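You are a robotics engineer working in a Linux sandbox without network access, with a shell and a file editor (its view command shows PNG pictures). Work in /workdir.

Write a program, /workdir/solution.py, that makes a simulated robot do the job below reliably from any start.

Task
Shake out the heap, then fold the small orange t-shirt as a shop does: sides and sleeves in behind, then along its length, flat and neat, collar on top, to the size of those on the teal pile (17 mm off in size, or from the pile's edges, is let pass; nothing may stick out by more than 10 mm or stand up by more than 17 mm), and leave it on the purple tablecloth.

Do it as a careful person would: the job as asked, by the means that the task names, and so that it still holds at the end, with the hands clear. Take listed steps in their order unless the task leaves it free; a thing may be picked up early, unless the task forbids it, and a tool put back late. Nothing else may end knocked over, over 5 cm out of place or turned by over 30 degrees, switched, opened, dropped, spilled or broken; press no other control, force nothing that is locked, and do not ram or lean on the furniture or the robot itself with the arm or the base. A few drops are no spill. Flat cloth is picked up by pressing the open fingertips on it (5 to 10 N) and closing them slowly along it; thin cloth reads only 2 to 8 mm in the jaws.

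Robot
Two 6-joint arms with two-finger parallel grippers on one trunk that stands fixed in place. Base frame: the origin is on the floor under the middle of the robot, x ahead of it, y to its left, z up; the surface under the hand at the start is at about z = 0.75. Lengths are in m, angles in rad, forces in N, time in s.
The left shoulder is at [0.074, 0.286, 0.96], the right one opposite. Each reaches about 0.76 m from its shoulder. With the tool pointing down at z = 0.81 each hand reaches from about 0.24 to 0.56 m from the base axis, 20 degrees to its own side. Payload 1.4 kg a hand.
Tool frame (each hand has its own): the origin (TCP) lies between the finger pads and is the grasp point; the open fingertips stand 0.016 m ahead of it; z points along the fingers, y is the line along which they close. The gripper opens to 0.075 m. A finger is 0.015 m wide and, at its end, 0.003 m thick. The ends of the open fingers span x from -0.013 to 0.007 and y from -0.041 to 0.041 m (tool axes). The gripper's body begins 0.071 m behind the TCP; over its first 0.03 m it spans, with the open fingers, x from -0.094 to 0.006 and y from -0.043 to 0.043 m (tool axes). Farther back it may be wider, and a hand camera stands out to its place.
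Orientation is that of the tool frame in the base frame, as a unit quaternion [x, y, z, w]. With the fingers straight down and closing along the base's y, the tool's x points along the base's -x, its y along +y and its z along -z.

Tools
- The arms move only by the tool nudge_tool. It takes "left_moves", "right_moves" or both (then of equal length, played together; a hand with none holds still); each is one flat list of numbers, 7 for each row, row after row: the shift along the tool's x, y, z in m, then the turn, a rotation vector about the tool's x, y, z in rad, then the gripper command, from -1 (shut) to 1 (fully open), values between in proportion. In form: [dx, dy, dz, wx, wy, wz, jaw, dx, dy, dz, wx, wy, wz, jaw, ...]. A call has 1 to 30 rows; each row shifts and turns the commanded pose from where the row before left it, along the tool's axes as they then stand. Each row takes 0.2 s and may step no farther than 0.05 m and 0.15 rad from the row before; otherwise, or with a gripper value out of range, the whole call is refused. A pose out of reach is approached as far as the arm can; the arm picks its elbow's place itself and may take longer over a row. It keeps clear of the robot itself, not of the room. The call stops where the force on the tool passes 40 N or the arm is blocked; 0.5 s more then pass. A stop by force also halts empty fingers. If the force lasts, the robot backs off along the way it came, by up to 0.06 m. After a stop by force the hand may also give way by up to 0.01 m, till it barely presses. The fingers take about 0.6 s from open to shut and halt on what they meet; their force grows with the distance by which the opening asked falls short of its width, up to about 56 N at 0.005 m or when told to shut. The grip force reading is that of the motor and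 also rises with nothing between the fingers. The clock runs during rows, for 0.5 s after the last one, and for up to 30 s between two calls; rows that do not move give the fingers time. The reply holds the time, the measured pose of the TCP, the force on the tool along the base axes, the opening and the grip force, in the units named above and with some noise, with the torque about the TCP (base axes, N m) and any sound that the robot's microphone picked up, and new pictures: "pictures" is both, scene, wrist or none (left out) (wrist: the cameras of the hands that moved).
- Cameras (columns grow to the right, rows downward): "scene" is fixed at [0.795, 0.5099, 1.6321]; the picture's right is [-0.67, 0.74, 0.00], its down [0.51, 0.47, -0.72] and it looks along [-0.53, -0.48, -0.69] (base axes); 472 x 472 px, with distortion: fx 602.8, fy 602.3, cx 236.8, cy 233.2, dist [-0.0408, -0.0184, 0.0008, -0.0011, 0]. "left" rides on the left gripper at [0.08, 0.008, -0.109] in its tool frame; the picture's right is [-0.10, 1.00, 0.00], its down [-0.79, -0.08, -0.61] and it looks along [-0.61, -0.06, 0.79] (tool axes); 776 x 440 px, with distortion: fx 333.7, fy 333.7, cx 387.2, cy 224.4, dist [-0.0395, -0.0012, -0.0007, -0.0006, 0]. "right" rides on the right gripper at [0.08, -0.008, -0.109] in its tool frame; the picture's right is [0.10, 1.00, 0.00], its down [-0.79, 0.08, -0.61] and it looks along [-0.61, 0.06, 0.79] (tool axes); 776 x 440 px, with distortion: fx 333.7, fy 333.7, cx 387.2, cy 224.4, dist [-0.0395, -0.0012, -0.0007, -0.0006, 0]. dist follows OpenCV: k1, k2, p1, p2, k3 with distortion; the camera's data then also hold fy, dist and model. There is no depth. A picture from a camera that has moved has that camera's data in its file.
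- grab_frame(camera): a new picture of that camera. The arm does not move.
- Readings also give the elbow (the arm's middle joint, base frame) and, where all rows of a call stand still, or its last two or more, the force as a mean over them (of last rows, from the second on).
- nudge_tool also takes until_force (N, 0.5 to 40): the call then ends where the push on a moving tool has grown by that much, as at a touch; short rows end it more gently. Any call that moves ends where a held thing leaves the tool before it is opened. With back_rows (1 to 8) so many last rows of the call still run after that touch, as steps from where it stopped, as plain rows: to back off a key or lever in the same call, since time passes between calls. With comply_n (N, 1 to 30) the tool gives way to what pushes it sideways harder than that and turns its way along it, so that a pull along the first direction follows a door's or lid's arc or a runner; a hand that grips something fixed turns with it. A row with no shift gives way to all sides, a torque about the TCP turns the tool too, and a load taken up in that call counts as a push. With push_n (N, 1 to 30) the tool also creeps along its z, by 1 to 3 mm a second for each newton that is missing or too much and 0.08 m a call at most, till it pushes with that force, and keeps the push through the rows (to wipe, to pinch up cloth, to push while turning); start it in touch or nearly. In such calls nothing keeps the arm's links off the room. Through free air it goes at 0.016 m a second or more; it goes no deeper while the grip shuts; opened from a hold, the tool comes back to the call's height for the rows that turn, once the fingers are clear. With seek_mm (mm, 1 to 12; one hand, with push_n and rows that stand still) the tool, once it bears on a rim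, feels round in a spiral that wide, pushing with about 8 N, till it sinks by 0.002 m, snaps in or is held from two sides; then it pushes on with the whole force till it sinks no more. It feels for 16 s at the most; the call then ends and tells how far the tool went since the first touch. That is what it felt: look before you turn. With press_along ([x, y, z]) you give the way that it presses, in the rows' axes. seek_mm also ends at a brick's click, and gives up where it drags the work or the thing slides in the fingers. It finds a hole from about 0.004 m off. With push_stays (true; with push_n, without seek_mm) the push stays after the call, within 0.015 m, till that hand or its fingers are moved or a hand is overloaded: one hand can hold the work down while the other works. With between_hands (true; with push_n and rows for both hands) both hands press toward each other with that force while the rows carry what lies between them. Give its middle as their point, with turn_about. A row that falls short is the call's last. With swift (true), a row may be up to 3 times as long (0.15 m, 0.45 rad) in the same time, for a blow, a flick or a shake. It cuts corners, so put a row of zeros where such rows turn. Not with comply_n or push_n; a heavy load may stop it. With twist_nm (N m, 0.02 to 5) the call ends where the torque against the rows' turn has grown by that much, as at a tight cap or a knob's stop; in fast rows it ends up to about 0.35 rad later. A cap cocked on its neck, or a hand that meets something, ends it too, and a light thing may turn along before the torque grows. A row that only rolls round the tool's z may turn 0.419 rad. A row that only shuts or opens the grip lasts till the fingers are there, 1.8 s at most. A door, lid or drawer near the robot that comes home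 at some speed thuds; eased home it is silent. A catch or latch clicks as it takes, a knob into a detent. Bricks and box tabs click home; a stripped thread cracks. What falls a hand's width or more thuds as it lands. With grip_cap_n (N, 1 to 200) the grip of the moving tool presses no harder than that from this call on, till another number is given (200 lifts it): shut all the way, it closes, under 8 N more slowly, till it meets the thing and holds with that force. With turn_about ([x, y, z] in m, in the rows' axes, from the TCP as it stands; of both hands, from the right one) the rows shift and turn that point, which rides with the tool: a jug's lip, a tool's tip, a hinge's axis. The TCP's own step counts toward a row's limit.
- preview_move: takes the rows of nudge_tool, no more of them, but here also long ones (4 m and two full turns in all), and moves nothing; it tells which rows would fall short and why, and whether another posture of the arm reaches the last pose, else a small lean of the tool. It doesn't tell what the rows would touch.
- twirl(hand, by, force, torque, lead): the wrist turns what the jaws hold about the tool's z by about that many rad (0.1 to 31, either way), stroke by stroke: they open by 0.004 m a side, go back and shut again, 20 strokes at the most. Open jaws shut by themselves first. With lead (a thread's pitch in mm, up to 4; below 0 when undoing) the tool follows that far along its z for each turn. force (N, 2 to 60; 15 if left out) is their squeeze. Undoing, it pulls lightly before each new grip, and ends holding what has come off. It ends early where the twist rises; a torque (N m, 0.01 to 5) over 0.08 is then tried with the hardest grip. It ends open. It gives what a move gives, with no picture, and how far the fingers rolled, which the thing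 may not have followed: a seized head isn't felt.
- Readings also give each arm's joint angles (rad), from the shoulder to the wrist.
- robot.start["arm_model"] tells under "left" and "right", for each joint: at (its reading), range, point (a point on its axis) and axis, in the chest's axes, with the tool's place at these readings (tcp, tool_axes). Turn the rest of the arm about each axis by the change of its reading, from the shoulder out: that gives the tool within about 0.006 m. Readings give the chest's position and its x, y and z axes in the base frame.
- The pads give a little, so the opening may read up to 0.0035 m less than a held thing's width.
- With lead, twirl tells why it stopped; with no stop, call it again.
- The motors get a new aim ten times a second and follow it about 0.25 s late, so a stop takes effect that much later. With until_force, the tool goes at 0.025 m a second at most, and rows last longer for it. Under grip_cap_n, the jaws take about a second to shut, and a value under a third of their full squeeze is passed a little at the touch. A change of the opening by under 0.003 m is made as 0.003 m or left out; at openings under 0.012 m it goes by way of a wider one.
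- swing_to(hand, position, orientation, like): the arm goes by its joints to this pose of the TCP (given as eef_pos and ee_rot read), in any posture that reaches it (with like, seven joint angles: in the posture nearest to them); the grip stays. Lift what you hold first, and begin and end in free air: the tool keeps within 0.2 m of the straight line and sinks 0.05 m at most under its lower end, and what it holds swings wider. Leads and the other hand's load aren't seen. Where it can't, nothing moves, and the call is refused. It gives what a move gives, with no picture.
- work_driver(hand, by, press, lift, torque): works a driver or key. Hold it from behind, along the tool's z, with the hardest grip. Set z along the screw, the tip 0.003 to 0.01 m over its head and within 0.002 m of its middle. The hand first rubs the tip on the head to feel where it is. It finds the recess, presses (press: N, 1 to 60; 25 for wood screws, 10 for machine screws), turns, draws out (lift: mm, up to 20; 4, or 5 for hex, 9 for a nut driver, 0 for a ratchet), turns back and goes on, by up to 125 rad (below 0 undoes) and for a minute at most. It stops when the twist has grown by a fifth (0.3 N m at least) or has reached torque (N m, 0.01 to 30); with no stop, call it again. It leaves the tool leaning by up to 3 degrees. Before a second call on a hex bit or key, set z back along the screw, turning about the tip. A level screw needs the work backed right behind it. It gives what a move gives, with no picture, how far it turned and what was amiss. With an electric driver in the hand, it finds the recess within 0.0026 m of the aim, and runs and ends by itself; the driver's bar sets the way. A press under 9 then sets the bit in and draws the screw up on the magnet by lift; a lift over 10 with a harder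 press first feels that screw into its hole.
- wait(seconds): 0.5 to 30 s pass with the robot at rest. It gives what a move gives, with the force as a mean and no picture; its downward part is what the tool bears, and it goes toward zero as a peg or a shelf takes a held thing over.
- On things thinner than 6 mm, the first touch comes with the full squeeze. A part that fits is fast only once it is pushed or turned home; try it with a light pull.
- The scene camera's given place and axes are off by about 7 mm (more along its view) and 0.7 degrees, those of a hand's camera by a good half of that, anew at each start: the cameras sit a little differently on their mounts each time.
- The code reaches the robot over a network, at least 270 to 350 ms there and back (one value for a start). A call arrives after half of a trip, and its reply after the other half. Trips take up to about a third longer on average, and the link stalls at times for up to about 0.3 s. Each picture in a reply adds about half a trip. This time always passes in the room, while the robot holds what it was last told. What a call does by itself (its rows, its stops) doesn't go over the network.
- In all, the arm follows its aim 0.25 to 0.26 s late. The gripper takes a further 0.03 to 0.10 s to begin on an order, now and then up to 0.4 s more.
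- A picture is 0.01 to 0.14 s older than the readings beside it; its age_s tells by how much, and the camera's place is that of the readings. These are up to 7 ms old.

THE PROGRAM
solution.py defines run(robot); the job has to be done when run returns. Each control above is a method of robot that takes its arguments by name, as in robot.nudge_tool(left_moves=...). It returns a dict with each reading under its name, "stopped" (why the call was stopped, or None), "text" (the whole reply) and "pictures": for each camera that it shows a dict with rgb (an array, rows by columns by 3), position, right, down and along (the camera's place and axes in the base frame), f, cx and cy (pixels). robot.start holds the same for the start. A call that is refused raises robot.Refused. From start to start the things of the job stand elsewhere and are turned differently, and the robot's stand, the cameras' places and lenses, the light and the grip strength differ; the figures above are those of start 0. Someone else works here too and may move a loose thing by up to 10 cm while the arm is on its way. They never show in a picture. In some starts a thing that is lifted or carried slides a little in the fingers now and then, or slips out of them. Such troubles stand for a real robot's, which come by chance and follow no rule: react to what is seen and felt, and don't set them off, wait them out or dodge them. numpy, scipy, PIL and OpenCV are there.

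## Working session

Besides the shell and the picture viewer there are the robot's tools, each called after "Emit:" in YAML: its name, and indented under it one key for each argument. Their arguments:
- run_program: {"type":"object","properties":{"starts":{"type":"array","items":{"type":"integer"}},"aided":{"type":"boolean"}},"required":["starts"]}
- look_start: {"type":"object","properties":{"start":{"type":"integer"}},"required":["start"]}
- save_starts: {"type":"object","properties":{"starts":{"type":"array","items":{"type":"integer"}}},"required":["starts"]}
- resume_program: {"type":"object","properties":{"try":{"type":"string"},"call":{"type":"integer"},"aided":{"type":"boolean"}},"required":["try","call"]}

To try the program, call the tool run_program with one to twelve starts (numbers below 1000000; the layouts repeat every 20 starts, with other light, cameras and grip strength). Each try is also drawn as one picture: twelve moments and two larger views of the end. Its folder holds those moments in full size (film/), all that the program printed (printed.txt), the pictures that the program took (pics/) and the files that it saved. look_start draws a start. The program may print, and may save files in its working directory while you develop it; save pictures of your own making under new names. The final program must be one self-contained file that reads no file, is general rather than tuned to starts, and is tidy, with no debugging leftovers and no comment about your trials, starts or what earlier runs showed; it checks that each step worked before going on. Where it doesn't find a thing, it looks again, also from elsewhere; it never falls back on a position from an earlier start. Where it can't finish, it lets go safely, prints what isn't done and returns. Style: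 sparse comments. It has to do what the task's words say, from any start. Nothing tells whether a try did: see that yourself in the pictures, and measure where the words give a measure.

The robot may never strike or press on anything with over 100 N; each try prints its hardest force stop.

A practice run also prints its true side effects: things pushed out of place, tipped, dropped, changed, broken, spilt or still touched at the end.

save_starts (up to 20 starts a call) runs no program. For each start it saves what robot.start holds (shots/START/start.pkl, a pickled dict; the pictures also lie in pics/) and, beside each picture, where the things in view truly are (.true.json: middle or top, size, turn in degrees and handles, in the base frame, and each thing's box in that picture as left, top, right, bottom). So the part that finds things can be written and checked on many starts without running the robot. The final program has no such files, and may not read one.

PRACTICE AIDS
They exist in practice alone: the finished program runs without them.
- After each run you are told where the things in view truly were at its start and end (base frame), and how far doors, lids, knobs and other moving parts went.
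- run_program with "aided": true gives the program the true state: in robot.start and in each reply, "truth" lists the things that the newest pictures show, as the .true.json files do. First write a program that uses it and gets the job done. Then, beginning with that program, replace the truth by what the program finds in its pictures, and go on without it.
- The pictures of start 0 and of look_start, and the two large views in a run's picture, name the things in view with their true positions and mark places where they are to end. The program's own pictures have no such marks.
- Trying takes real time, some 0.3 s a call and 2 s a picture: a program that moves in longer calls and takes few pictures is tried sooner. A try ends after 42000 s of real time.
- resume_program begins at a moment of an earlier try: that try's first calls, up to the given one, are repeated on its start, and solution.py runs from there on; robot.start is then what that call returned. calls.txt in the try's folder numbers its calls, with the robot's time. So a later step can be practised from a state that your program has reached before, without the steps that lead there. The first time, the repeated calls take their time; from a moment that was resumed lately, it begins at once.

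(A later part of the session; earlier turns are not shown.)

```bash
cd /workdir/dev; wc -l m_*.py e10.py devtools.py fake.py; cat build.sh; cat e10.py; cat m_kin.py m_cam.py
```

```text
  200 m_cam.py
  142 m_fold.py
  181 m_hands.py
   95 m_kin.py
  120 m_map.py
  181 m_open.py
  201 m_rig.py
  123 m_shape.py
   15 e10.py
   62 devtools.py
   27 fake.py
 1347 total
#!/bin/bash
cd /workdir/dev; cat m_kin.py m_cam.py m_rig.py m_map.py $(ls m_shape.py 2>/dev/null) m_hands.py m_open.py $(ls m_fold.py 2>/dev/null) > lib.py
cat lib.py devtools.py $1 > ../solution.py; python3 -m py_compile ../solution.py; date
def options(k,attempt=0):
    i=[0,1,12,15,16,17,18,19,4,3,6,14,k].index(k)+attempt
    OPT.update(rounds=16, patient=6, open=0.029, droop=[0.085,0.072][i//2%2], spare=[0.012,0.018,0.012][i%3], top_rest=[0.038,0.046][i//6%2])
def body(robot,k):
    options(k)
    w=Folder(robot); v=w.calibrate(); save_cal(w); pile=pile_size(v); w.width=pile[0]-0.006; note('pile',*pile)
    for attempt in range(2):
        options(k,attempt); note('OPT',OPT)
        if attempt: OPT['rounds']=int((880-w.rig.state['time'])/45)
        try:
            p=w.fold(pile[1],v); note('faults',np.array(list(p.faults(pile).values()))); draw('final',w.sight.views)
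        except Setback as e: note('SETBACK outer',e); w.put_down()
        v=None
        if w.rig.state['time']>720: break
def run(robot): dev_run(robot,body)
import itertools
import re

import cv2
import numpy as np
from scipy import ndimage
from scipy.optimize import least_squares, minimize
from scipy.spatial.transform import Rotation

HANDS = ("left", "right")
SIDE = {"left": 1, "right": -1}
OTHER = {"left": "right", "right": "left"}
DOWN = np.diag([-1.0, 1.0, -1.0])
UP = np.array([0.0, 0.0, 1.0])
TIP = 0.016
OPT = {}  # DEV


def unit(v):
    return np.asarray(v, float) / max(np.linalg.norm(v), 1e-9)


def turn(vector):
    return cv2.Rodrigues(np.asarray(vector, float))[0]


def turn_of(matrix):
    return Rotation.from_matrix(matrix).as_rotvec()


def across(v):
    return np.array([-v[1], v[0]])


def heading(v):
    return np.arctan2(v[1], v[0])


def wrap(angle):
    return (angle + np.pi) % (2 * np.pi) - np.pi


def at(xy, z):
    return np.array([xy[0], xy[1], z], float)


class Arm:
    """Geometry of one arm. Postures are (yaw, shoulder, elbow, pitch, swivel, roll)."""

    def __init__(self, model, chest):
        used = [i for i, axis in enumerate(model["axis"]) if any(axis)]
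        self.used = used
        self.axes = np.array([unit(model["axis"][i]) for i in used])
        self.points = np.array(model["point"])[used] + chest
        self.tcp = np.array(model["tcp"]) + chest
        self.tool = Rotation.from_matrix(np.array(model["tool_axes"]).T).as_matrix()
        self.zero = np.array(model["at"])[used]
        self.limits = np.array(model["range"])[used]
        square = np.array([0, 0, np.pi / 2, 0, np.pi / 2, 0])
        self.tcp, self.tool, self.points, self.axes = self.chain(square)
        self.zero = square
        self.signs = np.sign(self.axes.sum(axis=1))
        wrist = np.array([self.points[4, 0], *self.points[5, 1:]])
        self.wrist_to_tcp = self.tool.T @ (self.tcp - wrist)
        self.links = [complex(*(b - a)[[0, 2]]) for a, b in zip(self.points[:4], [*self.points[1:4], wrist])]
        self.base = self.points[0, :2]

    def chain(self, q):
        rot, shift, points, axes = np.eye(3), np.zeros(3), [], []
        for axis, point, angle in zip(self.axes, self.points, q - self.zero):
            points.append(rot @ point + shift)
            axes.append(rot @ axis)
            rot = rot @ turn(axis * angle)
            shift = points[-1] - rot @ point
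        return rot @ self.tcp + shift, rot @ self.tool, np.array(points), np.array(axes)

    def solve(self, p, rot):
        """The posture for a pose, and how far the elbow then is from straight."""
        wrist = p - rot @ self.wrist_to_tcp
        yaw = heading(wrist[:2] - self.base)
        m = turn(-yaw * UP) @ rot @ self.tool.T
        pitch = np.arctan2(-m[2, 0], m[0, 0])
        hip, upper, fore, hand = self.links
        goal = complex(np.linalg.norm(wrist[:2] - self.base), wrist[2] - self.points[0, 2])
        goal -= hip + hand * np.exp(-1j * pitch)
        cos_bend = (abs(goal) ** 2 - abs(upper) ** 2 - abs(fore) ** 2) / (2 * abs(upper * fore))
        bend = np.arccos(np.clip(cos_bend, -1, 1))
        elbow = bend - np.angle(upper / fore)
        shoulder = np.angle((upper + fore * np.exp(-1j * elbow)) / goal)
        swivel, roll = np.arcsin(np.clip(m[1, 0], -1, 1)), np.arctan2(-m[1, 2], m[1, 1])
        return self.zero + self.signs * [yaw, shoulder, elbow, wrap(pitch - shoulder - elbow), swivel, roll], bend

    def reaches(self, p, rot, margin=0.06):
        q, bend = self.solve(p, rot)
        return bend > 0.2 + 3 * margin and np.all((q > self.limits[:, 0] + margin) & (q < self.limits[:, 1] - margin))


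TABLE = 0.75
SHUT_FINGERS = np.array([[170, 440], [190, 350], [258, 335], [272, 285], [362, 172], [410, 172], [502, 285],
                         [516, 335], [600, 365], [620, 440]])
OPEN_FINGERS = np.array([[170, 440], [110, 350], [160, 260], [620, 260], [680, 345], [620, 440]])


class Flex:
    """How far an arm and its camera truly are from the readings: joint offsets, sag, play and the camera's mount."""

    SPREAD = np.array([0.01] * 3 + [0.04] * 3 + [0.002, 0.003, 0.01, 0.01] + [0.003] * 4 + [0.005] * 3 + [0.003] * 3)

    def __init__(self, arm):
        self.arm = arm
        self.values = np.zeros(len(self.SPREAD))

    def joint_terms(self, q):
        _, rot, points, axes = self.arm.chain(q)
        centres = np.array([points[1:3].mean(0), points[2:4].mean(0), points[4], points[5], points[5] + 0.05 * rot[:, 2]])
        weights = np.outer([12, 9, 4.5, 4, 6], -UP)
        torque = np.array([np.cross(centres[j - 1:] - points[j], weights[j - 1:]).sum(0) @ axes[j] for j in range(1, 5)])
        loaded = np.eye(6)[:, 1:5]
        return np.c_[np.eye(6), loaded * torque, loaded * np.tanh(torque / 0.1)]

    def motion(self, q):
        """Rotation and shift that take what is read at posture q to where it truly is."""
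        p0, rot0 = self.arm.chain(q)[:2]
        p1, rot1 = self.arm.chain(q + self.joint_terms(q) @ self.values[:-6])[:2]
        return rot1 @ rot0.T, p1 - rot1 @ rot0.T @ p0

    def camera(self, q, position, axes):
        tool = self.arm.chain(q)[1]
        rot, shift = self.motion(q)
        return rot @ (position + tool @ self.values[-3:]) + shift, rot @ turn(tool @ self.values[-6:-3]) @ axes

    def camera_slopes(self, q, position):
        _, tool, points, axes = self.arm.chain(q)
        return np.c_[np.c_[axes, np.cross(axes, position - points)].T @ self.joint_terms(q), np.kron(np.eye(2), tool)]


class View:
    """A hand camera's picture with the camera's corrected place."""

    def __init__(self, picture, hand, q, width, flex):
        self.rgb, self.hand, self.q, self.flex = np.asarray(picture["rgb"], np.uint8), hand, q, flex
        self.grey = blur(np.log(self.rgb.mean(axis=2) + 8), 0.7)
        self.matrix = np.array([[picture["f"], 0, picture["cx"]], [0, picture.get("fy", picture["f"]), picture["cy"]], [0, 0, 1]])
        self.dist = np.array(picture.get("dist", np.zeros(5)), float)
        axes = np.array([picture["right"], picture["down"], picture["along"]]).T
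        self.read = np.array(picture["position"]), Rotation.from_matrix(axes).as_matrix()
        fingers = SHUT_FINGERS if width < 0.012 else OPEN_FINGERS
        self.free = cv2.fillPoly(np.ones(self.rgb.shape[:2], np.uint8), [fingers], 0)
        self.place(np.zeros(6))

    def place(self, extra):
        position, axes = self.flex.camera(self.q, *self.read)
        self.extra = extra
        self.position, self.axes = position + extra[3:], turn(extra[:3]) @ axes

    def rays(self, points):
        return (points - self.position) @ self.axes

    def pixels(self, points):
        local = self.rays(points)
        x, y = (local[..., i] / np.maximum(local[..., 2], 1e-3) for i in (0, 1))
        r = np.minimum(x * x + y * y, 3.5)
        k1, k2, p1, p2, k3 = self.dist
        gain = 1 + r * (k1 + r * (k2 + r * k3)) + np.clip(2 * (p1 * y + p2 * x), -0.1, 0.1)
        return np.stack([(x * gain + p2 * r) * self.matrix[0, 0] + self.matrix[0, 2],
                         (y * gain + p1 * r) * self.matrix[1, 1] + self.matrix[1, 2]], axis=-1)

    def sample(self, image, points):
        pixels = np.clip(self.pixels(points), -9, 9999).astype(np.float32)
        return cv2.remap(image.astype(np.float32), pixels, None, cv2.INTER_LINEAR)


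def blur(image, sigma):
    return cv2.GaussianBlur(np.asarray(image, np.float32), (0, 0), sigma)


def is_purple(rgb):
    r, g, b = np.moveaxis(blur(rgb, 1.5) + 2, -1, 0)
    return (b > 1.25 * g) & (r > 0.8 * g) & (r * b > 1.6 * g * g) & (r < 2.2 * g) & (b > 30)


CELL = 0.002
ORIGIN = np.array([0.1, -0.68])
GRID = ORIGIN + CELL * np.moveaxis(np.indices((400, 540)), 0, -1)


def cell_of(xy):
    return (np.asarray(xy)[..., :2] - ORIGIN) / CELL


def lookup(field, xy):
    return ndimage.map_coordinates(field, np.moveaxis(np.atleast_2d(cell_of(xy)), -1, 0), float, order=1, mode="nearest")


def top_down(view, image, height):
    return view.sample(image, np.dstack([GRID, np.full(GRID.shape[:2], TABLE + height)]))


def disc(radius):
    size = 2 * int(round(radius / CELL)) + 1
    return cv2.getStructuringElement(cv2.MORPH_ELLIPSE, (size, size))


def grown(mask, by):
    return (cv2.dilate if by > 0 else cv2.erode)(mask.astype(np.uint8), disc(abs(by))) > 0


def middle(mask):
    moments = cv2.moments(mask.astype(np.uint8), True)
    return ORIGIN + CELL * np.array([moments["m01"], moments["m10"]]) / moments["m00"]


def outline(mask):
    contours = cv2.findContours(mask.astype(np.uint8), cv2.RETR_EXTERNAL, cv2.CHAIN_APPROX_NONE)[0]
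    return ORIGIN + CELL * max(contours, key=len)[:, 0, ::-1]


def weave_of(view, scale=1.0):
    """The tablecloth's texture as the view shows it from above; zero where it is hidden."""
    clear = top_down(view, cv2.erode(is_purple(view.rgb) * view.free, np.ones((9, 9))), 0) > 0.99
    clear &= np.linalg.norm(GRID - view.position[:2], axis=2) < 1.6 * (view.position[2] - TABLE)
    grey = top_down(view, view.grey, 0) * clear
    fine, coarse = (blur(grey, s * scale) / (blur(clear, s * scale) + 1e-6) * clear for s in (1, 4))
    return (fine - coarse) / (np.sqrt(blur((fine - coarse) ** 2, 10) / (blur(clear, 10) + 1e-3)) + 0.001)


def same_patches(a, b, reach, half=24):
    """Pairs of points on the table around which two weaves look the same."""
    reach, found = round(reach / CELL), []
    shared = cv2.blur(np.float32(a * b != 0), (2 * half + 1,) * 2)[half:-half:half, half:-half:half]
    b = np.pad(b, reach)
    for i, j in half * np.argwhere(shared > 0.5):
        patch, size = a[i:i + 2 * half, j:j + 2 * half], 2 * (half + reach)
        scores = cv2.matchTemplate(b[i:i + size, j:j + size], patch, cv2.TM_CCORR) / np.sum(patch ** 2)
        u, v = np.unravel_index(scores.argmax(), scores.shape)
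        if scores[u, v] > 0.3 and 0 < min(u, v) and max(u, v) < 2 * reach:
            fine = [(s[0] - s[2]) / (2 * (s[0] + s[2]) - 4 * s[1] - 1e-6) for s in (scores[u - 1:u + 2, v], scores[u, v - 1:v + 2])]
            point = GRID[i, j] + CELL * np.argwhere(patch).mean(axis=0)
            found.append([at(point, TABLE), at(point + CELL * (np.add([u, v], fine) - reach), TABLE)])
    return np.reshape(found, (-1, 2, 3)).swapaxes(0, 1)


def landing(view, rays):
    """Where the view's rays meet the table, and how that changes as the camera turns or shifts."""
    rays = rays @ view.axes.T
    ways = rays * (TABLE - view.position[2]) / rays[:, 2:]
    moves = np.concatenate([np.cross(np.eye(3), ways[:, None]), np.tile(np.eye(3), (len(rays), 1, 1))], axis=1)
    moves -= moves[..., 2:] * (rays / rays[:, 2:])[:, None]
    return (view.position + ways)[:, :2], moves[..., :2].swapaxes(1, 2)


def improved(values, spread, misses, slopes, scale):
    """One robust least-squares step for values that are expected within their spread of zero."""
    weights = np.repeat(1 / (1 + np.sum(misses ** 2, axis=1) / scale ** 2), 2) / max(scale / 2, 0.0015) ** 2
    slopes = slopes.reshape(-1, len(values)) * spread
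    weighted = slopes.T * weights
    return values - spread * np.linalg.solve(weighted @ slopes + np.eye(len(values)), weighted @ misses.ravel() + values / spread)


def calibrate(views, flex):
    """Fits both arms' Flex so that all views agree on the tablecloth; returns the share of patches that then match."""
    size = len(Flex.SPREAD)
    spread = np.r_[Flex.SPREAD, Flex.SPREAD, np.tile([0.002] * 3 + [0.0006] * 3, len(views))]
    links = np.c_[np.zeros((6 * len(views), 2 * size)), np.eye(6 * len(views))].reshape(len(views), 6, -1)
    for link, view in zip(links, views):
        first = size * HANDS.index(view.hand)
        link[:, first:first + size] = view.flex.camera_slopes(view.q, view.position)
    values = np.zeros(len(spread))
    for reach, scale in ((0.09, 1.5), (0.06, 1.3), (0.03, 1), (0.008, 1)):
        weaves, pairs = [weave_of(view, scale) for view in views], []
        for i, j in itertools.combinations(range(len(views)), 2):
            a, b = same_patches(weaves[i], weaves[j], reach)
            pairs.append(((i, views[i].rays(a)), (j, views[j].rays(b))))
        for tolerance in np.geomspace(reach / 2, reach / 12, 6):
            ends = [[landing(views[i], rays) for i, rays in pair] for pair in pairs]
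            misses = np.concatenate([a[0] - b[0] for a, b in ends])
            slopes = np.concatenate([a[1] @ links[i] - b[1] @ links[j] for (a, b), ((i, _), (j, _)) in zip(ends, pairs)])
            values = improved(values, spread, misses, slopes, tolerance)
            flex["left"].values, flex["right"].values = values[:2 * size].reshape(2, size)
            for view, extra in zip(views, values[2 * size:].reshape(-1, 6)):
                view.place(extra)
        note("  cal", len(misses), np.round(np.percentile(np.linalg.norm(misses, axis=1), [25, 50, 90]) * 1000, 1))  # DEV
    return np.mean(np.linalg.norm(misses, axis=1) < 0.002)


def register(view, weave):
    """Corrects the camera's place by the tablecloth's known weave."""
    extra = np.zeros(6)
    for reach in (0.024, 0.008):
        seen, true = same_patches(weave_of(view), weave, reach)
        rays = view.rays(seen)
        for tolerance in np.geomspace(reach / 2, reach / 8, 4):
            points, slopes = landing(view, rays)
            extra = improved(extra, np.repeat([0.008, 0.002], 3), points - true[:, :2], slopes, tolerance)
            view.place(extra)
```

```bash
cd /workdir/dev; cat m_rig.py
```

```text
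HAND_BALLS = np.array([[x, side * y, z, radius] for side in (1, -1) for x, y, z, radius in (
    [-0.005, 0.018, 0, 0.012], [-0.025, 0.018, -0.04, 0.022], [-0.005, 0.025, -0.087, 0.02], [-0.078, 0.022, -0.083, 0.021],
    [-0.044, 0.006, -0.12, 0.036], [-0.046, 0.003, -0.183, 0.05], [0.078, 0.008, -0.119, 0.016])])
BODY_BOXES = np.array([[[-1, -0.43, 0.75], [0.172, 0.43, 0.885]], [[-1, -0.35, 0.75], [0.12, 0.35, 1.02]]])


class Setback(Exception):
    """A step did not work; the hands have to let go and look again."""


def grip_frame(yaw, lean=0.0):
    """Fingers down, the hand's camera facing along yaw, the fingertips leaning that way."""
    return turn(yaw * UP) @ turn([0, -lean, 0]) @ DOWN


def yaw_of(rot):
    return heading(-across(rot[:2, 1]))


def jaw_for(width):
    return float(np.clip(2 * width / 0.075 - 1, -1, 1))


def body_gap(p, rot):
    """The hand's distance from the trunk, or that of its body and camera from things on the table."""
    centres = (p + HAND_BALLS[:, :3] @ rot.T)[:, None]
    gaps = np.linalg.norm(centres - np.clip(centres, BODY_BOXES[:, 0], BODY_BOXES[:, 1]), axis=2) - HAND_BALLS[:, 3:]
    heights = centres[:, 0, 2] - HAND_BALLS[:, 3] - TABLE
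    return min(gaps.min(), heights[HAND_BALLS[:, 2] < -0.05].min() - 0.02)


def gap_between(a, b):
    a, b = a[..., None, :], b[..., None, :, :]
    return np.min(np.linalg.norm(a[..., :3] - b[..., :3], axis=-1) - a[..., 3] - b[..., 3])


def between(a, b, share):
    return a[0] + (b[0] - a[0]) * share, a[1] @ turn(turn_of(a[1].T @ b[1]) * share)


def distance(a, b):
    return np.linalg.norm(a[0] - b[0]), np.arccos(np.clip((np.sum(a[1] * b[1]) - 1) / 2, -1, 1))


class Rig:
    """Moves both arms through true poses in the base frame."""

    def __init__(self, robot):
        self.robot = robot
        self.state = robot.start
        self.arms = {h: Arm(self.state["arm_model"][h], self.state["chest position"]) for h in HANDS}
        self.flex = {h: Flex(self.arms[h]) for h in HANDS}
        self.jaw = {h: jaw_for(self.width(h)) if self.width(h) > 0.012 else -1.0 for h in HANDS}
        self.aim, self.sent, self.weave = {}, {}, None
        self.take_readings(HANDS)

    def reading(self, hand):
        return np.array(self.state[hand + "_eef_pos"]), Rotation.from_quat(self.state[hand + "_ee_rot"]).as_matrix()

    def joints(self, hand):
        return np.array(self.state[hand + "_joint angles"])[self.arms[hand].used]

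    def width(self, hand):
        return self.state[hand + "_width"]

    def pose(self, hand):
        (p, rot), (error, shift) = self.reading(hand), self.flex[hand].motion(self.joints(hand))
        return error @ p + shift, error @ rot

    def take_readings(self, hands):
        for hand in hands:
            self.aim[hand], self.sent[hand] = self.pose(hand), self.reading(hand)

    def view(self, hand):
        picture = self.state["pictures"].get(hand) or self.robot.grab_frame(camera=hand)["pictures"][hand]
        view = View(picture, hand, self.joints(hand), self.width(hand), self.flex[hand])
        if self.weave is not None:
            register(view, self.weave)
        return view

    def row(self, hand, p, rot, jaw, longest):
        still = p is self.aim[hand][0] and rot is self.aim[hand][1]
        self.aim[hand], self.jaw[hand] = (p, rot), jaw
        if still:
            return [0.0] * 6 + [jaw]
        flex, q = self.flex[hand], self.arms[hand].solve(p, rot)[0]
        error, shift = flex.motion(q - flex.joint_terms(q) @ flex.values[:-6])
        old, new = self.sent[hand], (error.T @ (p - shift), error.T @ rot)
        length, angle = distance(old, new)
        self.sent[hand] = new = between(old, new, min(1, longest / max(length, angle / 3, 1e-9)))
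        return [float(x) for x in np.round([*old[1].T @ (new[0] - old[0]), *turn_of(old[1].T @ new[1]), jaw], 6)]

    def play(self, paths, **options):
        """Runs rows of (position, rotation, jaw)."""
        count, done, shortfalls = max(map(len, paths.values())), 0, 0
        longest = 0.149 if options.get("swift") else 0.0498
        while done < count:
            moves = {h + "_moves": [x for i in range(done, min(count, done + 30))
                                    for x in self.row(h, *path[min(i, len(path) - 1)], longest)]
                     for h, path in paths.items()}
            self.state = self.robot.nudge_tool(**moves, **options)
            short = re.search(r"\(row (\d+):[^)]*short by", self.state["text"])
            done, shortfalls = done + (int(short[1]) if short else 30), shortfalls + bool(short)
            length, angle = np.max([distance(self.reading(h), self.sent[h]) for h in paths], axis=0)
            trouble = self.state["stopped"] or (shortfalls > 2 and "a pose was out of reach")
            if trouble or short or "push_n" in options:
                self.take_readings(paths)
            elif length > 0.035 or angle > 0.15:
                self.take_readings(paths)
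                trouble = "a hand did not follow"
            if trouble:
                raise Setback(trouble)

    def settle(self, goals, tolerance=0.0015):
        """Creeps on until the soft joints have really brought the hands to these points."""
        for _ in range(2):
            misses = {h: p - self.pose(h)[0] for h, p in goals.items()}
            misses = {h: np.clip(m, -0.008, 0.008) for h, m in misses.items() if np.linalg.norm(m * [0.4, 0.4, 1]) > tolerance}
            if not misses:
                break
            self.play({h: [(self.aim[h][0] + miss, self.aim[h][1], self.jaw[h])] for h, miss in misses.items()})

    def can(self, hand, p, rot, margin=0.06):
        return self.arms[hand].reaches(p, rot, margin) and body_gap(p, rot) > 0.008 + 0.1 * margin

    def balls(self, hand, p, rot):
        """Centres and radii of balls that enclose the arm and the hand."""
        joints = self.arms[hand].chain(self.arms[hand].solve(p, rot)[0])[2]
        links = np.r_[np.linspace(joints[1], joints[2], 6), np.linspace(joints[2], joints[3], 6), joints[4:5]]
        return np.r_[np.c_[links, [0.042] * 6 + [0.038] * 6 + [0.047]], np.c_[p + HAND_BALLS[:, :3] @ rot.T, HAND_BALLS[:, 3]]]

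    def reachable(self, hand, p, rot):
        """The given rotation, changed just enough for the arm to reach p."""
        outward = heading(p[:2] - self.arms[hand].base)
        axis = turn(outward * UP) @ [0, -1, 0]
        for share in np.linspace(0, 1, 11):
            base = between((p, rot), (p, grip_frame(outward)), share)[1]
            for lean in np.radians(sorted(range(-40, 130, 2), key=abs)):
                if self.can(hand, p, turn(axis * lean) @ base):
                    return turn(axis * lean) @ base
        raise Setback(f"the {hand} hand cannot reach {np.round(p, 2)}")

    def blend(self, hand, a, b, shares):
        """Poses along a straight line, the wrist turning the way round that its limits allow."""
        base = self.arms[hand].base
        outward = np.array([heading(p[:2] - base) for p, _ in (a, b)])
        angles = Rotation.from_matrix([turn(-o * UP) @ rot @ DOWN for o, (_, rot) in zip(outward, (a, b))]).as_euler("YXZ")
        angles[:, 2] += outward
        for share in shares:
            p = a[0] + (b[0] - a[0]) * share
            out = heading(p[:2] - base) * UP
            yield p, turn(out) @ Rotation.from_euler("YXZ", [1 - share, share] @ angles - out).as_matrix() @ DOWN

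    def follow(self, tracks, step, jaws=None, **options):
        """Thins out finely sampled poses to rows of at most the given step and runs them."""
        limit = np.array([step, 0.42 if options.get("swift") else 0.14])
        paths = {h: [self.aim[h]] for h in tracks}

        def stride(i):
            return np.max([distance(track[i], paths[h][-1]) / limit for h, track in tracks.items()])

        count = len(next(iter(tracks.values())))
        for i in range(count):
            if i == count - 1 or stride(i + 1) > 1:
                parts = max(1, int(np.ceil(stride(i))))
                for hand, track in tracks.items():
                    paths[hand] += [between(paths[hand][-1], track[i], (k + 1) / parts) for k in range(parts)]
        jaws = {**self.jaw, **(jaws or {})}
        self.play({h: [(*pose, jaws[h]) for pose in path[1:]] for h, path in paths.items()}, **options)

    def move(self, ways, step=0.048, jaws=None, **options):
        """Straight lines through each hand's waypoints (position, wished rotation), in step with each other."""
        ways = {h: [self.aim[h]] + [(p, self.reachable(h, p, rot)) for p, rot in way] for h, way in ways.items()}
        tracks = {h: [] for h in ways}
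        for k in range(1, len(next(iter(ways.values())))):
            span = max(np.dot(distance(way[k - 1], way[k]), [1, 0.3]) for way in ways.values())
            for hand, way in ways.items():
                for p, rot in self.blend(hand, way[k - 1], way[k], np.linspace(0, 1, 2 + int(8 * span / step))[1:]):
                    tracks[hand].append((p, rot if self.can(hand, p, rot, 0.02) else self.reachable(hand, p, rot)))
        self.follow(tracks, step, jaws, **options)

    def swing(self, postures, jaws=None):
        """Goes by the joints, never lower than the way's lower end; one arm goes first where they would meet."""
        tracks = {h: [self.aim[h]] * 120 for h in HANDS}
        for hand, goal in postures.items():
            arm = self.arms[hand]
            track = [arm.chain(q)[:2] for q in np.linspace(arm.solve(*self.aim[hand])[0], goal, 120)]
            floor = min(track[0][0][2], track[-1][0][2])
            track = [(at(p, max(p[2], floor)), rot) for p, rot in track]
            tracks[hand] = [(p + max(0, 0.016 - body_gap(p, rot)) * np.array([1, 0, 1]), rot) for p, rot in track]
        best, widest = tracks, -np.inf
        for lead in (0, 50, -50, 120, -120)[:4 * len(postures) - 3]:
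            timed = {h: t[:1] * max(0, -SIDE[h] * lead) + t + t[-1:] * max(0, SIDE[h] * lead) for h, t in tracks.items()}
            gap = min(gap_between(*(self.balls(h, *t[i]) for h, t in timed.items())) for i in range(10, 115 + abs(lead), 5))
            if gap > widest + 0.003:
                best, widest = timed, gap
            if widest > 0.03:
                break
        self.follow({h: best[h][1:] for h in postures}, 0.048, jaws)
```

```bash
cd /workdir/dev; cat m_hands.py
```

```text
OVERVIEW = {"left": np.array([-0.24, 0.17, 0.91, 1.36, 0.55, 1.92]), "right": np.array([-0.77, -0.18, 1.91, 1.35, 0.6, 1.91])}
TOUCH = TABLE + TIP
OPENING = 0.044
GRIP_STYLES = sorted((np.sin(skew) ** 2 + 0.05 * (abs(skew) > 1.6) + lean ** 2, skew, lean)
                     for skew in np.radians(range(-180, 180, 10)) for lean in np.radians([0, 10, 20, 27, 33, 38, -10, -20]))


class Hands:
    """Looking, pinching, stretching and letting go."""

    def __init__(self, robot):
        self.rig = Rig(robot)
        self.holding = set()
        self.taken = {}
        self.sight = None

    def calibrate(self):
        rig = self.rig
        stations = [((0.42, 0.22, 1.2), -0.9, 0.2), ((0.56, 0.1, 1.0), -0.2, 0.3), ((0.46, 0.2, 0.98), -1.5, -0.1),
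                    ((0.3, 0.16, 0.98), -0.6, -0.1), ((0.36, 0.1, 0.97), 0.2, -0.2), ((0.42, 0.12, 0.97), 0.7, -0.1)]
        for higher in (0, 0.03, 0.06):
            views = self.look()
            for (x, y, z), yaw, lean in stations:
                self.go({h: (np.array([x, SIDE[h] * (y + 0.06) - 0.06, z + higher]), grip_frame(SIDE[h] * yaw, lean)) for h in HANDS})
                views += [rig.view(h) for h in HANDS]
            if calibrate(views, rig.flex) > 0.6:
                break
            rig.flex = {h: Flex(rig.arms[h]) for h in HANDS}
        else:
            raise Setback("the hands' cameras do not agree on the tablecloth")
        weaves = [weave_of(view) for view in views]
        rig.weave = np.float32(sum(weaves) / np.maximum(np.count_nonzero(weaves, axis=0), 1))
        for hand, arm in rig.arms.items():
            arm.limits = arm.limits + rig.flex[hand].values[:6, None]
        rig.take_readings(HANDS)
        return views

    def go(self, poses, jaws=None):
        rig = self.rig
        rig.swing({h: rig.arms[h].solve(p, rig.reachable(h, p, rot))[0] for h, (p, rot) in poses.items()}, jaws)

    def look(self, hands=HANDS):
        self.rig.swing({h: OVERVIEW[h] for h in hands}, dict.fromkeys(hands, -1.0))
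        return [self.rig.view(h) for h in hands]

    def look_closely(self, centre, reach=0.15):
        centre, views = np.clip(centre, [0.31, -0.25], [0.4, 0.15]), []
        for ahead in (-0.04, 0.09):
            self.go({h: (at(centre + [ahead, SIDE[h] * reach], 1.02), grip_frame(-SIDE[h] * np.pi / 2, 0.05)) for h in HANDS},
                    dict.fromkeys(HANDS, -1.0))
            views += [self.rig.view(h) for h in HANDS]
        return views

    def options(self, hand, corner, later):
        """The best ways to set the fingers on a corner: cost, and the poses there, above it and later on."""
        rig, p, found = self.rig, at(corner.grip, TOUCH), []
        if lookup(self.sight.room, p)[0] < 0.035:
            return []
        for cost, skew, lean in GRIP_STYLES:
            rot = grip_frame(corner.yaw + skew, lean)
            poses = [(p, rot), (p + 0.08 * UP, rot)]
            if len(found) < 30 and all(rig.can(hand, *pose, 0.08) for pose in poses):
                wished = poses + (later(hand, p, rot) if later else [])
                try:
                    poses = [(q, rig.reachable(hand, q, r)) for q, r in wished]
                except Setback:
                    continue
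                found.append((cost + max(turn_of(a[1].T @ b[1]) ** 2 @ [1, 0.5, 2] for a, b in zip(poses, wished)), poses))
        return found

    def plan_grips(self, targets, later=None):
        rig = self.rig
        options = [[(cost, poses[0], np.array([rig.balls(h, *pose) for pose in poses]))
                    for cost, poses in self.options(h, corner, later)] for h, corner in targets.items()]
        options += [[(0, None, rig.balls(h, *rig.aim[h]))] for h in self.holding]
        best = np.inf, None
        for choice in itertools.product(*options):
            costs, poses, balls = zip(*choice)
            gap = gap_between(*balls) if len(balls) == 2 else 1
            cost = sum(costs) + 25 * max(0, 0.04 - gap)
            if gap > 0.012 and cost < best[0]:
                best = cost, dict(zip(targets, poses))
        return best

    def take(self, targets, later=None, heaped=False, opening=OPENING):
        poses = self.plan_grips(targets, later)[1]
        if poses is None:
            raise Setback("the shirt is out of reach")
        hover = 0.12 if heaped else 0.08
        self.go({h: (p + hover * UP, rot) for h, (p, rot) in poses.items()}, dict.fromkeys(poses, jaw_for(opening)))
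        for hand, (p, rot) in poses.items():
            view = self.rig.view(hand)
            shift, agreement = local_shift(self.sight.mask, view, targets[hand].tip)
            note("  hover", hand, p[:2], shift, round(agreement, 2), "yaw", round(np.degrees(heading(-rot[:, 0]))), "out", round(np.degrees(heading(targets[hand].outward))), "lean", round(np.degrees(np.arcsin(-rot[2, 0]))))  # DEV
            if heaped:
                agreement = 1 - lookup(survey([view])[1], p)[0]
            if agreement < 0.65:
                raise Setback("the shirt is no longer where it was seen")
            if len(self.sight.views) <= 2:
                poses[hand] = p + at(shift, 0), rot
        self.taken.update(poses)
        self.holding |= set(poses)
        self.touch(poses, 6)
        self.pinch(poses)

    def touch(self, poses, force):
        rig = self.rig
        rig.move({h: [(p + 0.03 * UP, rot), (p + 0.002 * UP, rot)] for h, (p, rot) in poses.items()}, 0.025)
        rig.play({h: [(*rig.aim[h], rig.jaw[h])] * 4 for h in poses}, push_n=force)

    def close(self, hands, **options):
        rig = self.rig
        rig.play({h: [(*rig.aim[h], jaw_for(w)) for w in np.linspace(rig.width(h), 0, 6)[1:]] for h in hands}, **options)

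    def pinch(self, hands):
        try:
            self.close(hands, push_n=6)
        except Setback:
            self.close(hands, push_n=5)

    def lift(self, shifts):
        self.rig.move({h: [(self.taken[h][0] + shift, self.taken[h][1])] for h, shift in shifts.items()}, 0.02)
        self.rig.take_readings(shifts)
        self.check_hold()

    def check_hold(self):
        for hand in self.holding:
            if self.rig.width(hand) < 0.0007:
                raise Setback(f"the {hand} hand has lost the cloth")

    def carry(self, ways, step=0.048):
        self.rig.move(ways, step)
        self.check_hold()

    def shake(self, depth):
        rig = self.rig
        rig.play({h: [(rig.aim[h][0] - d * UP, rig.aim[h][1], -1.0) for d in [depth, 0] * 3] for h in self.holding}, swift=True)
        self.check_hold()

    def span(self):
        return np.linalg.norm(self.rig.pose("left")[0] - self.rig.pose("right")[0])

    def stretch(self):
        """Draws the hands apart until the cloth holds them back; returns the length of cloth between them."""
        rig = self.rig
        line = unit(rig.aim["left"][0] - rig.aim["right"][0])
        slack = np.linalg.norm(rig.aim["left"][0] - rig.aim["right"][0]) - self.span()
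        while self.span() < 0.53:
            self.carry({h: [(rig.aim[h][0] + SIDE[h] * 0.018 * line, rig.aim[h][1])] for h in HANDS})
            lag = np.linalg.norm(rig.aim["left"][0] - rig.aim["right"][0]) - self.span() - min(slack, 0.004)
            note("  stretch", round(self.span(), 3), round(lag, 3))  # DEV
            if lag > 0.012:
                break
        return self.span() - 0.035

    def rise(self, hands):
        aims = {h: self.rig.aim[h] for h in hands}
        self.rig.move({h: [(at(p, np.clip(TOUCH + 0.15, p[2], p[2] + 0.08)), rot)] for h, (p, rot) in aims.items()}, 0.02)

    def let_go(self, ways=None, opening=OPENING):
        rig = self.rig
        if self.holding:
            rig.play({h: [(*rig.aim[h], jaw_for(opening))] for h in self.holding})
            if ways:
                rig.move(ways, 0.02)
            else:
                self.rise(self.holding)
            rig.take_readings(self.holding)
            self.holding = set()

    def put_down(self):
        """Lowers whatever still hangs from the hands onto the middle of the table, and opens them."""
        aims = {h: self.rig.aim[h] for h in self.holding}
        try:
            if any(p[2] > TOUCH + 0.1 for p, _ in aims.values()):
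                shift = np.array([0.34, -0.08, 0]) - np.mean([p for p, _ in aims.values()], axis=0)
                self.rig.move({h: [(at(p + shift, z), rot) for z in (p[2], TOUCH + 0.06)] for h, (p, rot) in aims.items()}, 0.03)
        finally:
            self.let_go()
```

```bash
cd /workdir/dev; cat m_fold.py
```

```text
class Packet:
    """Measures of the folded shirt, whose collar points to the left."""

    def __init__(self, sight):
        self.centre, axes, size = rectangle(sight.border)
        order = np.argsort(np.abs(axes[:, 1]))
        self.axes, self.size = axes[order] * np.sign(np.diag(axes[order]))[:, None], size[order]
        self.printed, self.fill = sight.printed, sight.mask.sum() * CELL ** 2 / size.prod()
        self.heights = ndimage.grey_opening(relief(sight.views, sight.mask) * grown(sight.mask, -0.004), 4)
        self.stands_up = self.heights.max() - min(np.median(self.heights[sight.mask]), 0.021)
        u, v = ((sight.border - self.centre) @ self.axes.T).T
        sides = [(way * u)[(way * u > 0) & (np.abs(v) < 0.36 * self.size[1])] for way in (1, -1)]
        crease = -v[(v < 0) & (np.abs(u) < 0.4 * self.size[0])]
        self.sticks_out = max(self.size[[0, 0, 1]] / 2 - [np.median(edge) for edge in (*sides, crease)])
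        self.collar_lead = v.max() - v[np.abs(u) > self.size[0] / 2 - 0.012].max()

    def faults(self, pile):
        """Each measure against what counts as neat, which leaves a margin to what is let pass."""
        wide, long = np.abs(self.size - pile - 0.006) / 0.01
        return {"its width is off": wide, "its length is off": long, "an edge sticks out": self.sticks_out / 0.008,
                "a part stands up": self.stands_up / 0.0125, "its corners are not square": (1 - self.fill) / 0.125,
                "its collar is not on top": 0 if self.printed and self.collar_lead > 0.008 else np.inf}

    def humps(self, height):
        heights, found = blur(self.heights, 1) + self.heights, []
        while heights.max() > 2 * height and len(found) < 8:
            found.append(GRID[np.unravel_index(heights.argmax(), heights.shape)])
            heights[np.linalg.norm(GRID - found[-1], axis=2) < 0.028] = 0
        return found


class Folder(Opener):
    """Folds the shirt that lies on its face, its collar to the right."""

    def look_over(self, centre, reach=0.15):
        close = self.look_closely(centre, reach)
        self.sight = Sight(self.look() + close)

    def find_strip(self, lie):
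        self.look_over(lie.place([0, -0.21]), 0.18)
        shape = np.c_[np.clip(PATTERN[:, 0], -self.width / 2, self.width / 2), PATTERN[:, 1]]
        lie = fit_lie(self.sight.mask, shape, angles=lie.values[2] + np.linspace(-0.6, 0.6, 9))
        note("again", round(lie.match, 3), lie.values); note('strip', SPY[0].shirt['top_z'])  # DEV
        draw("fold", self.sight.views, polys=[lie.place(lie.shape)])  # DEV
        if lie.match < 0.9:
            raise Setback("the sides did not stay folded in")
        return lie

    def fold_over(self, targets, line, offsets, height, rest, tilt):
        """Carries the corners to their mirror images in the line, each shifted by its offset."""
        normal, opening = unit(across(line[1] - line[0])), OPT["open"]
        way = normal * np.sign((line[0] - targets["left"].grip) @ normal)

        def arc(hand, p, rot):
            whole = 2 * (line[0] - p[:2]) @ way * way + offsets[hand]
            travel = np.linalg.norm(whole)
            rise = np.clip(0.4 * travel, 0.03, height)
            run, poses = min(rise, 0.3 * travel), []
            sideways = np.sign((targets[OTHER[hand]].grip - p[:2]) @ across(way)) * across(way)
            start = p[:2] + 0.3 * opening * abs(rot[:2, 1] @ sideways) * sideways
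            for ahead, z, share in ((0.008, 0.02, 0), (run, rise, 0.1), (travel / 2, rise, 0.5),
                                    (travel - 0.7 * run, rise, 0.9), (travel, rest, 1),
                                    (travel + 0.038, rest + 0.003, 1), (travel + 0.038, rest + 0.08, 0.3)):
                tilted = turn(at(across(way), 0) * tilt.get(hand, 0) * share) @ rot
                z += 0.014 * abs(tilted[2, 1])
                poses.append((at(start + ahead * unit(whole), TOUCH + z) + (rot - tilted)[:, 2] * TIP, tilted))
            return poses

        self.take(targets, arc, opening=opening)
        note("  widths", [self.rig.width(h) for h in HANDS])  # DEV
        ways = {h: arc(h, *self.taken[h]) for h in HANDS}
        self.lift({h: ways[h][0][0] - self.taken[h][0] for h in HANDS})
        self.carry({h: ways[h][1:-2] for h in HANDS}, 0.02)
        self.rig.settle({h: ways[h][-3][0] for h in HANDS}, 0.003)
        self.let_go({h: ways[h][-2:] for h in HANDS}, 0.028)

    def fold_side(self, lie):
        near, edge, to_collar = np.sign(lie.normal[0]), self.near_edge(lie), lie.axes[1]
        outward = -near * lie.axes[0]
        hem = lie.free_edge(HEM * [-near, 1] + [0, 0.018], (-near, 0), self.sight.border)
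        cuff = lie.free_corner(SLEEVE * [-near, 1], self.sight.tips)
        if not hem or not cuff:
            raise Setback("a corner of the shirt is hidden")
        targets = {"left": Corner(hem.tip, outward, bite=0.01, skew=-np.pi / 2),
                   "right": Corner(cuff.tip - 0.006 * to_collar, outward, bite=0.014, skew=-np.pi / 2)}
        droop = (lie.around(np.zeros(2), 0.11, self.sight.mask).values[:2] - cuff.tip) @ to_collar
        note("droop", droop)  # DEV
        offsets = {"left": 0.008 * outward, "right": OPT["spare"] * outward + np.clip(droop - OPT["droop"], 0, 0.035) * to_collar}
        self.fold_over(targets, edge + (self.width - 0.002) * outward, offsets, 0.08, 0.024, {"right": 0.9})

    def fold_length(self, lie, length):
        """Lays the collar's half over the hem's; returns the middle of the packet."""
        border, targets = self.sight.border, {}
        edges = sorted((edge_between(border, *self.side_line(lie, s * self.width / 2)) for s in (1, -1)), key=lambda e: e[0, 0])
        along = unit(sum(e[1] - e[0] for e in edges))
        note("edges", np.ravel(edges), "widths", np.linalg.norm(edges[0] - edges[1], axis=1), "len", np.ptp(border @ along))  # DEV
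        for hand, skew, edge, other in zip(HANDS, (0.2, 2.45), edges, edges[::-1]):
            for inside in (0.015, 0.022, 0.029, 0.036):
                lane = border[np.abs((border - edge[1]) @ unit(other[1] - edge[1]) - inside) < 0.003]
                targets[hand] = Corner(lane[np.argmax(lane @ along)], along, bite=0.0125, skew=skew)
                if targets[hand].grip[0] > 0.242:
                    break
        line = np.array([e[1] + (np.max(border @ along) - length - e[1] @ along) * along for e in edges])
        self.fold_over(targets, line, dict.fromkeys(HANDS, 0.026 * along), 0.06, OPT["top_rest"], {})
        return line.mean(axis=0) - length / 2 * along

    def inspect(self, centre):
        self.look_over(centre)
        packet = Packet(self.sight)  # DEV
        draw("packet", self.sight.views); note("packet", packet.size, "out %.3f hem %.3f fill %.3f up %.3f med %.3f" % (packet.sticks_out, packet.collar_lead, packet.fill, packet.stands_up, np.median(packet.heights[self.sight.mask])), SPY[0].shirt["top_z"], SPY[0].shirt["neck"][2])  # DEV
        return packet  # DEV
        return Packet(self.sight)

    def pat(self, points, yaw, opening):
        """Presses lightly on each point with the left hand's fingertips."""
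        rig, rot = self.rig, grip_frame(yaw)
        self.go({"left": (at(points[0], TOUCH + 0.06), rot)}, {"left": jaw_for(opening)})
        rig.take_readings(["left"])
        try:
            rig.move({"left": [(at(p, TOUCH + z), rot) for p in points for z in (0.05, 0.008, -0.004, 0.05)]}, 0.015)
        except Setback:
            self.rise(["left"])

    def flatten(self, packet):
        sideways, to_collar = packet.axes
        yaw, crease = heading(-to_collar), packet.centre - (packet.size[1] / 2 - 0.025) * to_collar
        self.pat([crease + s * sideways for s in (-0.013, 0.013, -0.04, 0.04)], yaw, 0.075)
        packet = self.inspect(packet.centre)
        for _ in range(3):
            humps = packet.humps(0.027)
            if packet.stands_up < 0.0105 or not humps:
                break
            self.pat(humps, yaw, 0.018)
            packet = self.inspect(packet.centre)
        return packet

    def fold(self, length, views):
        lie = self.open_out(views)
        self.fold_side(lie)
        return self.flatten(self.inspect(self.fold_length(self.find_strip(lie), length)))
```

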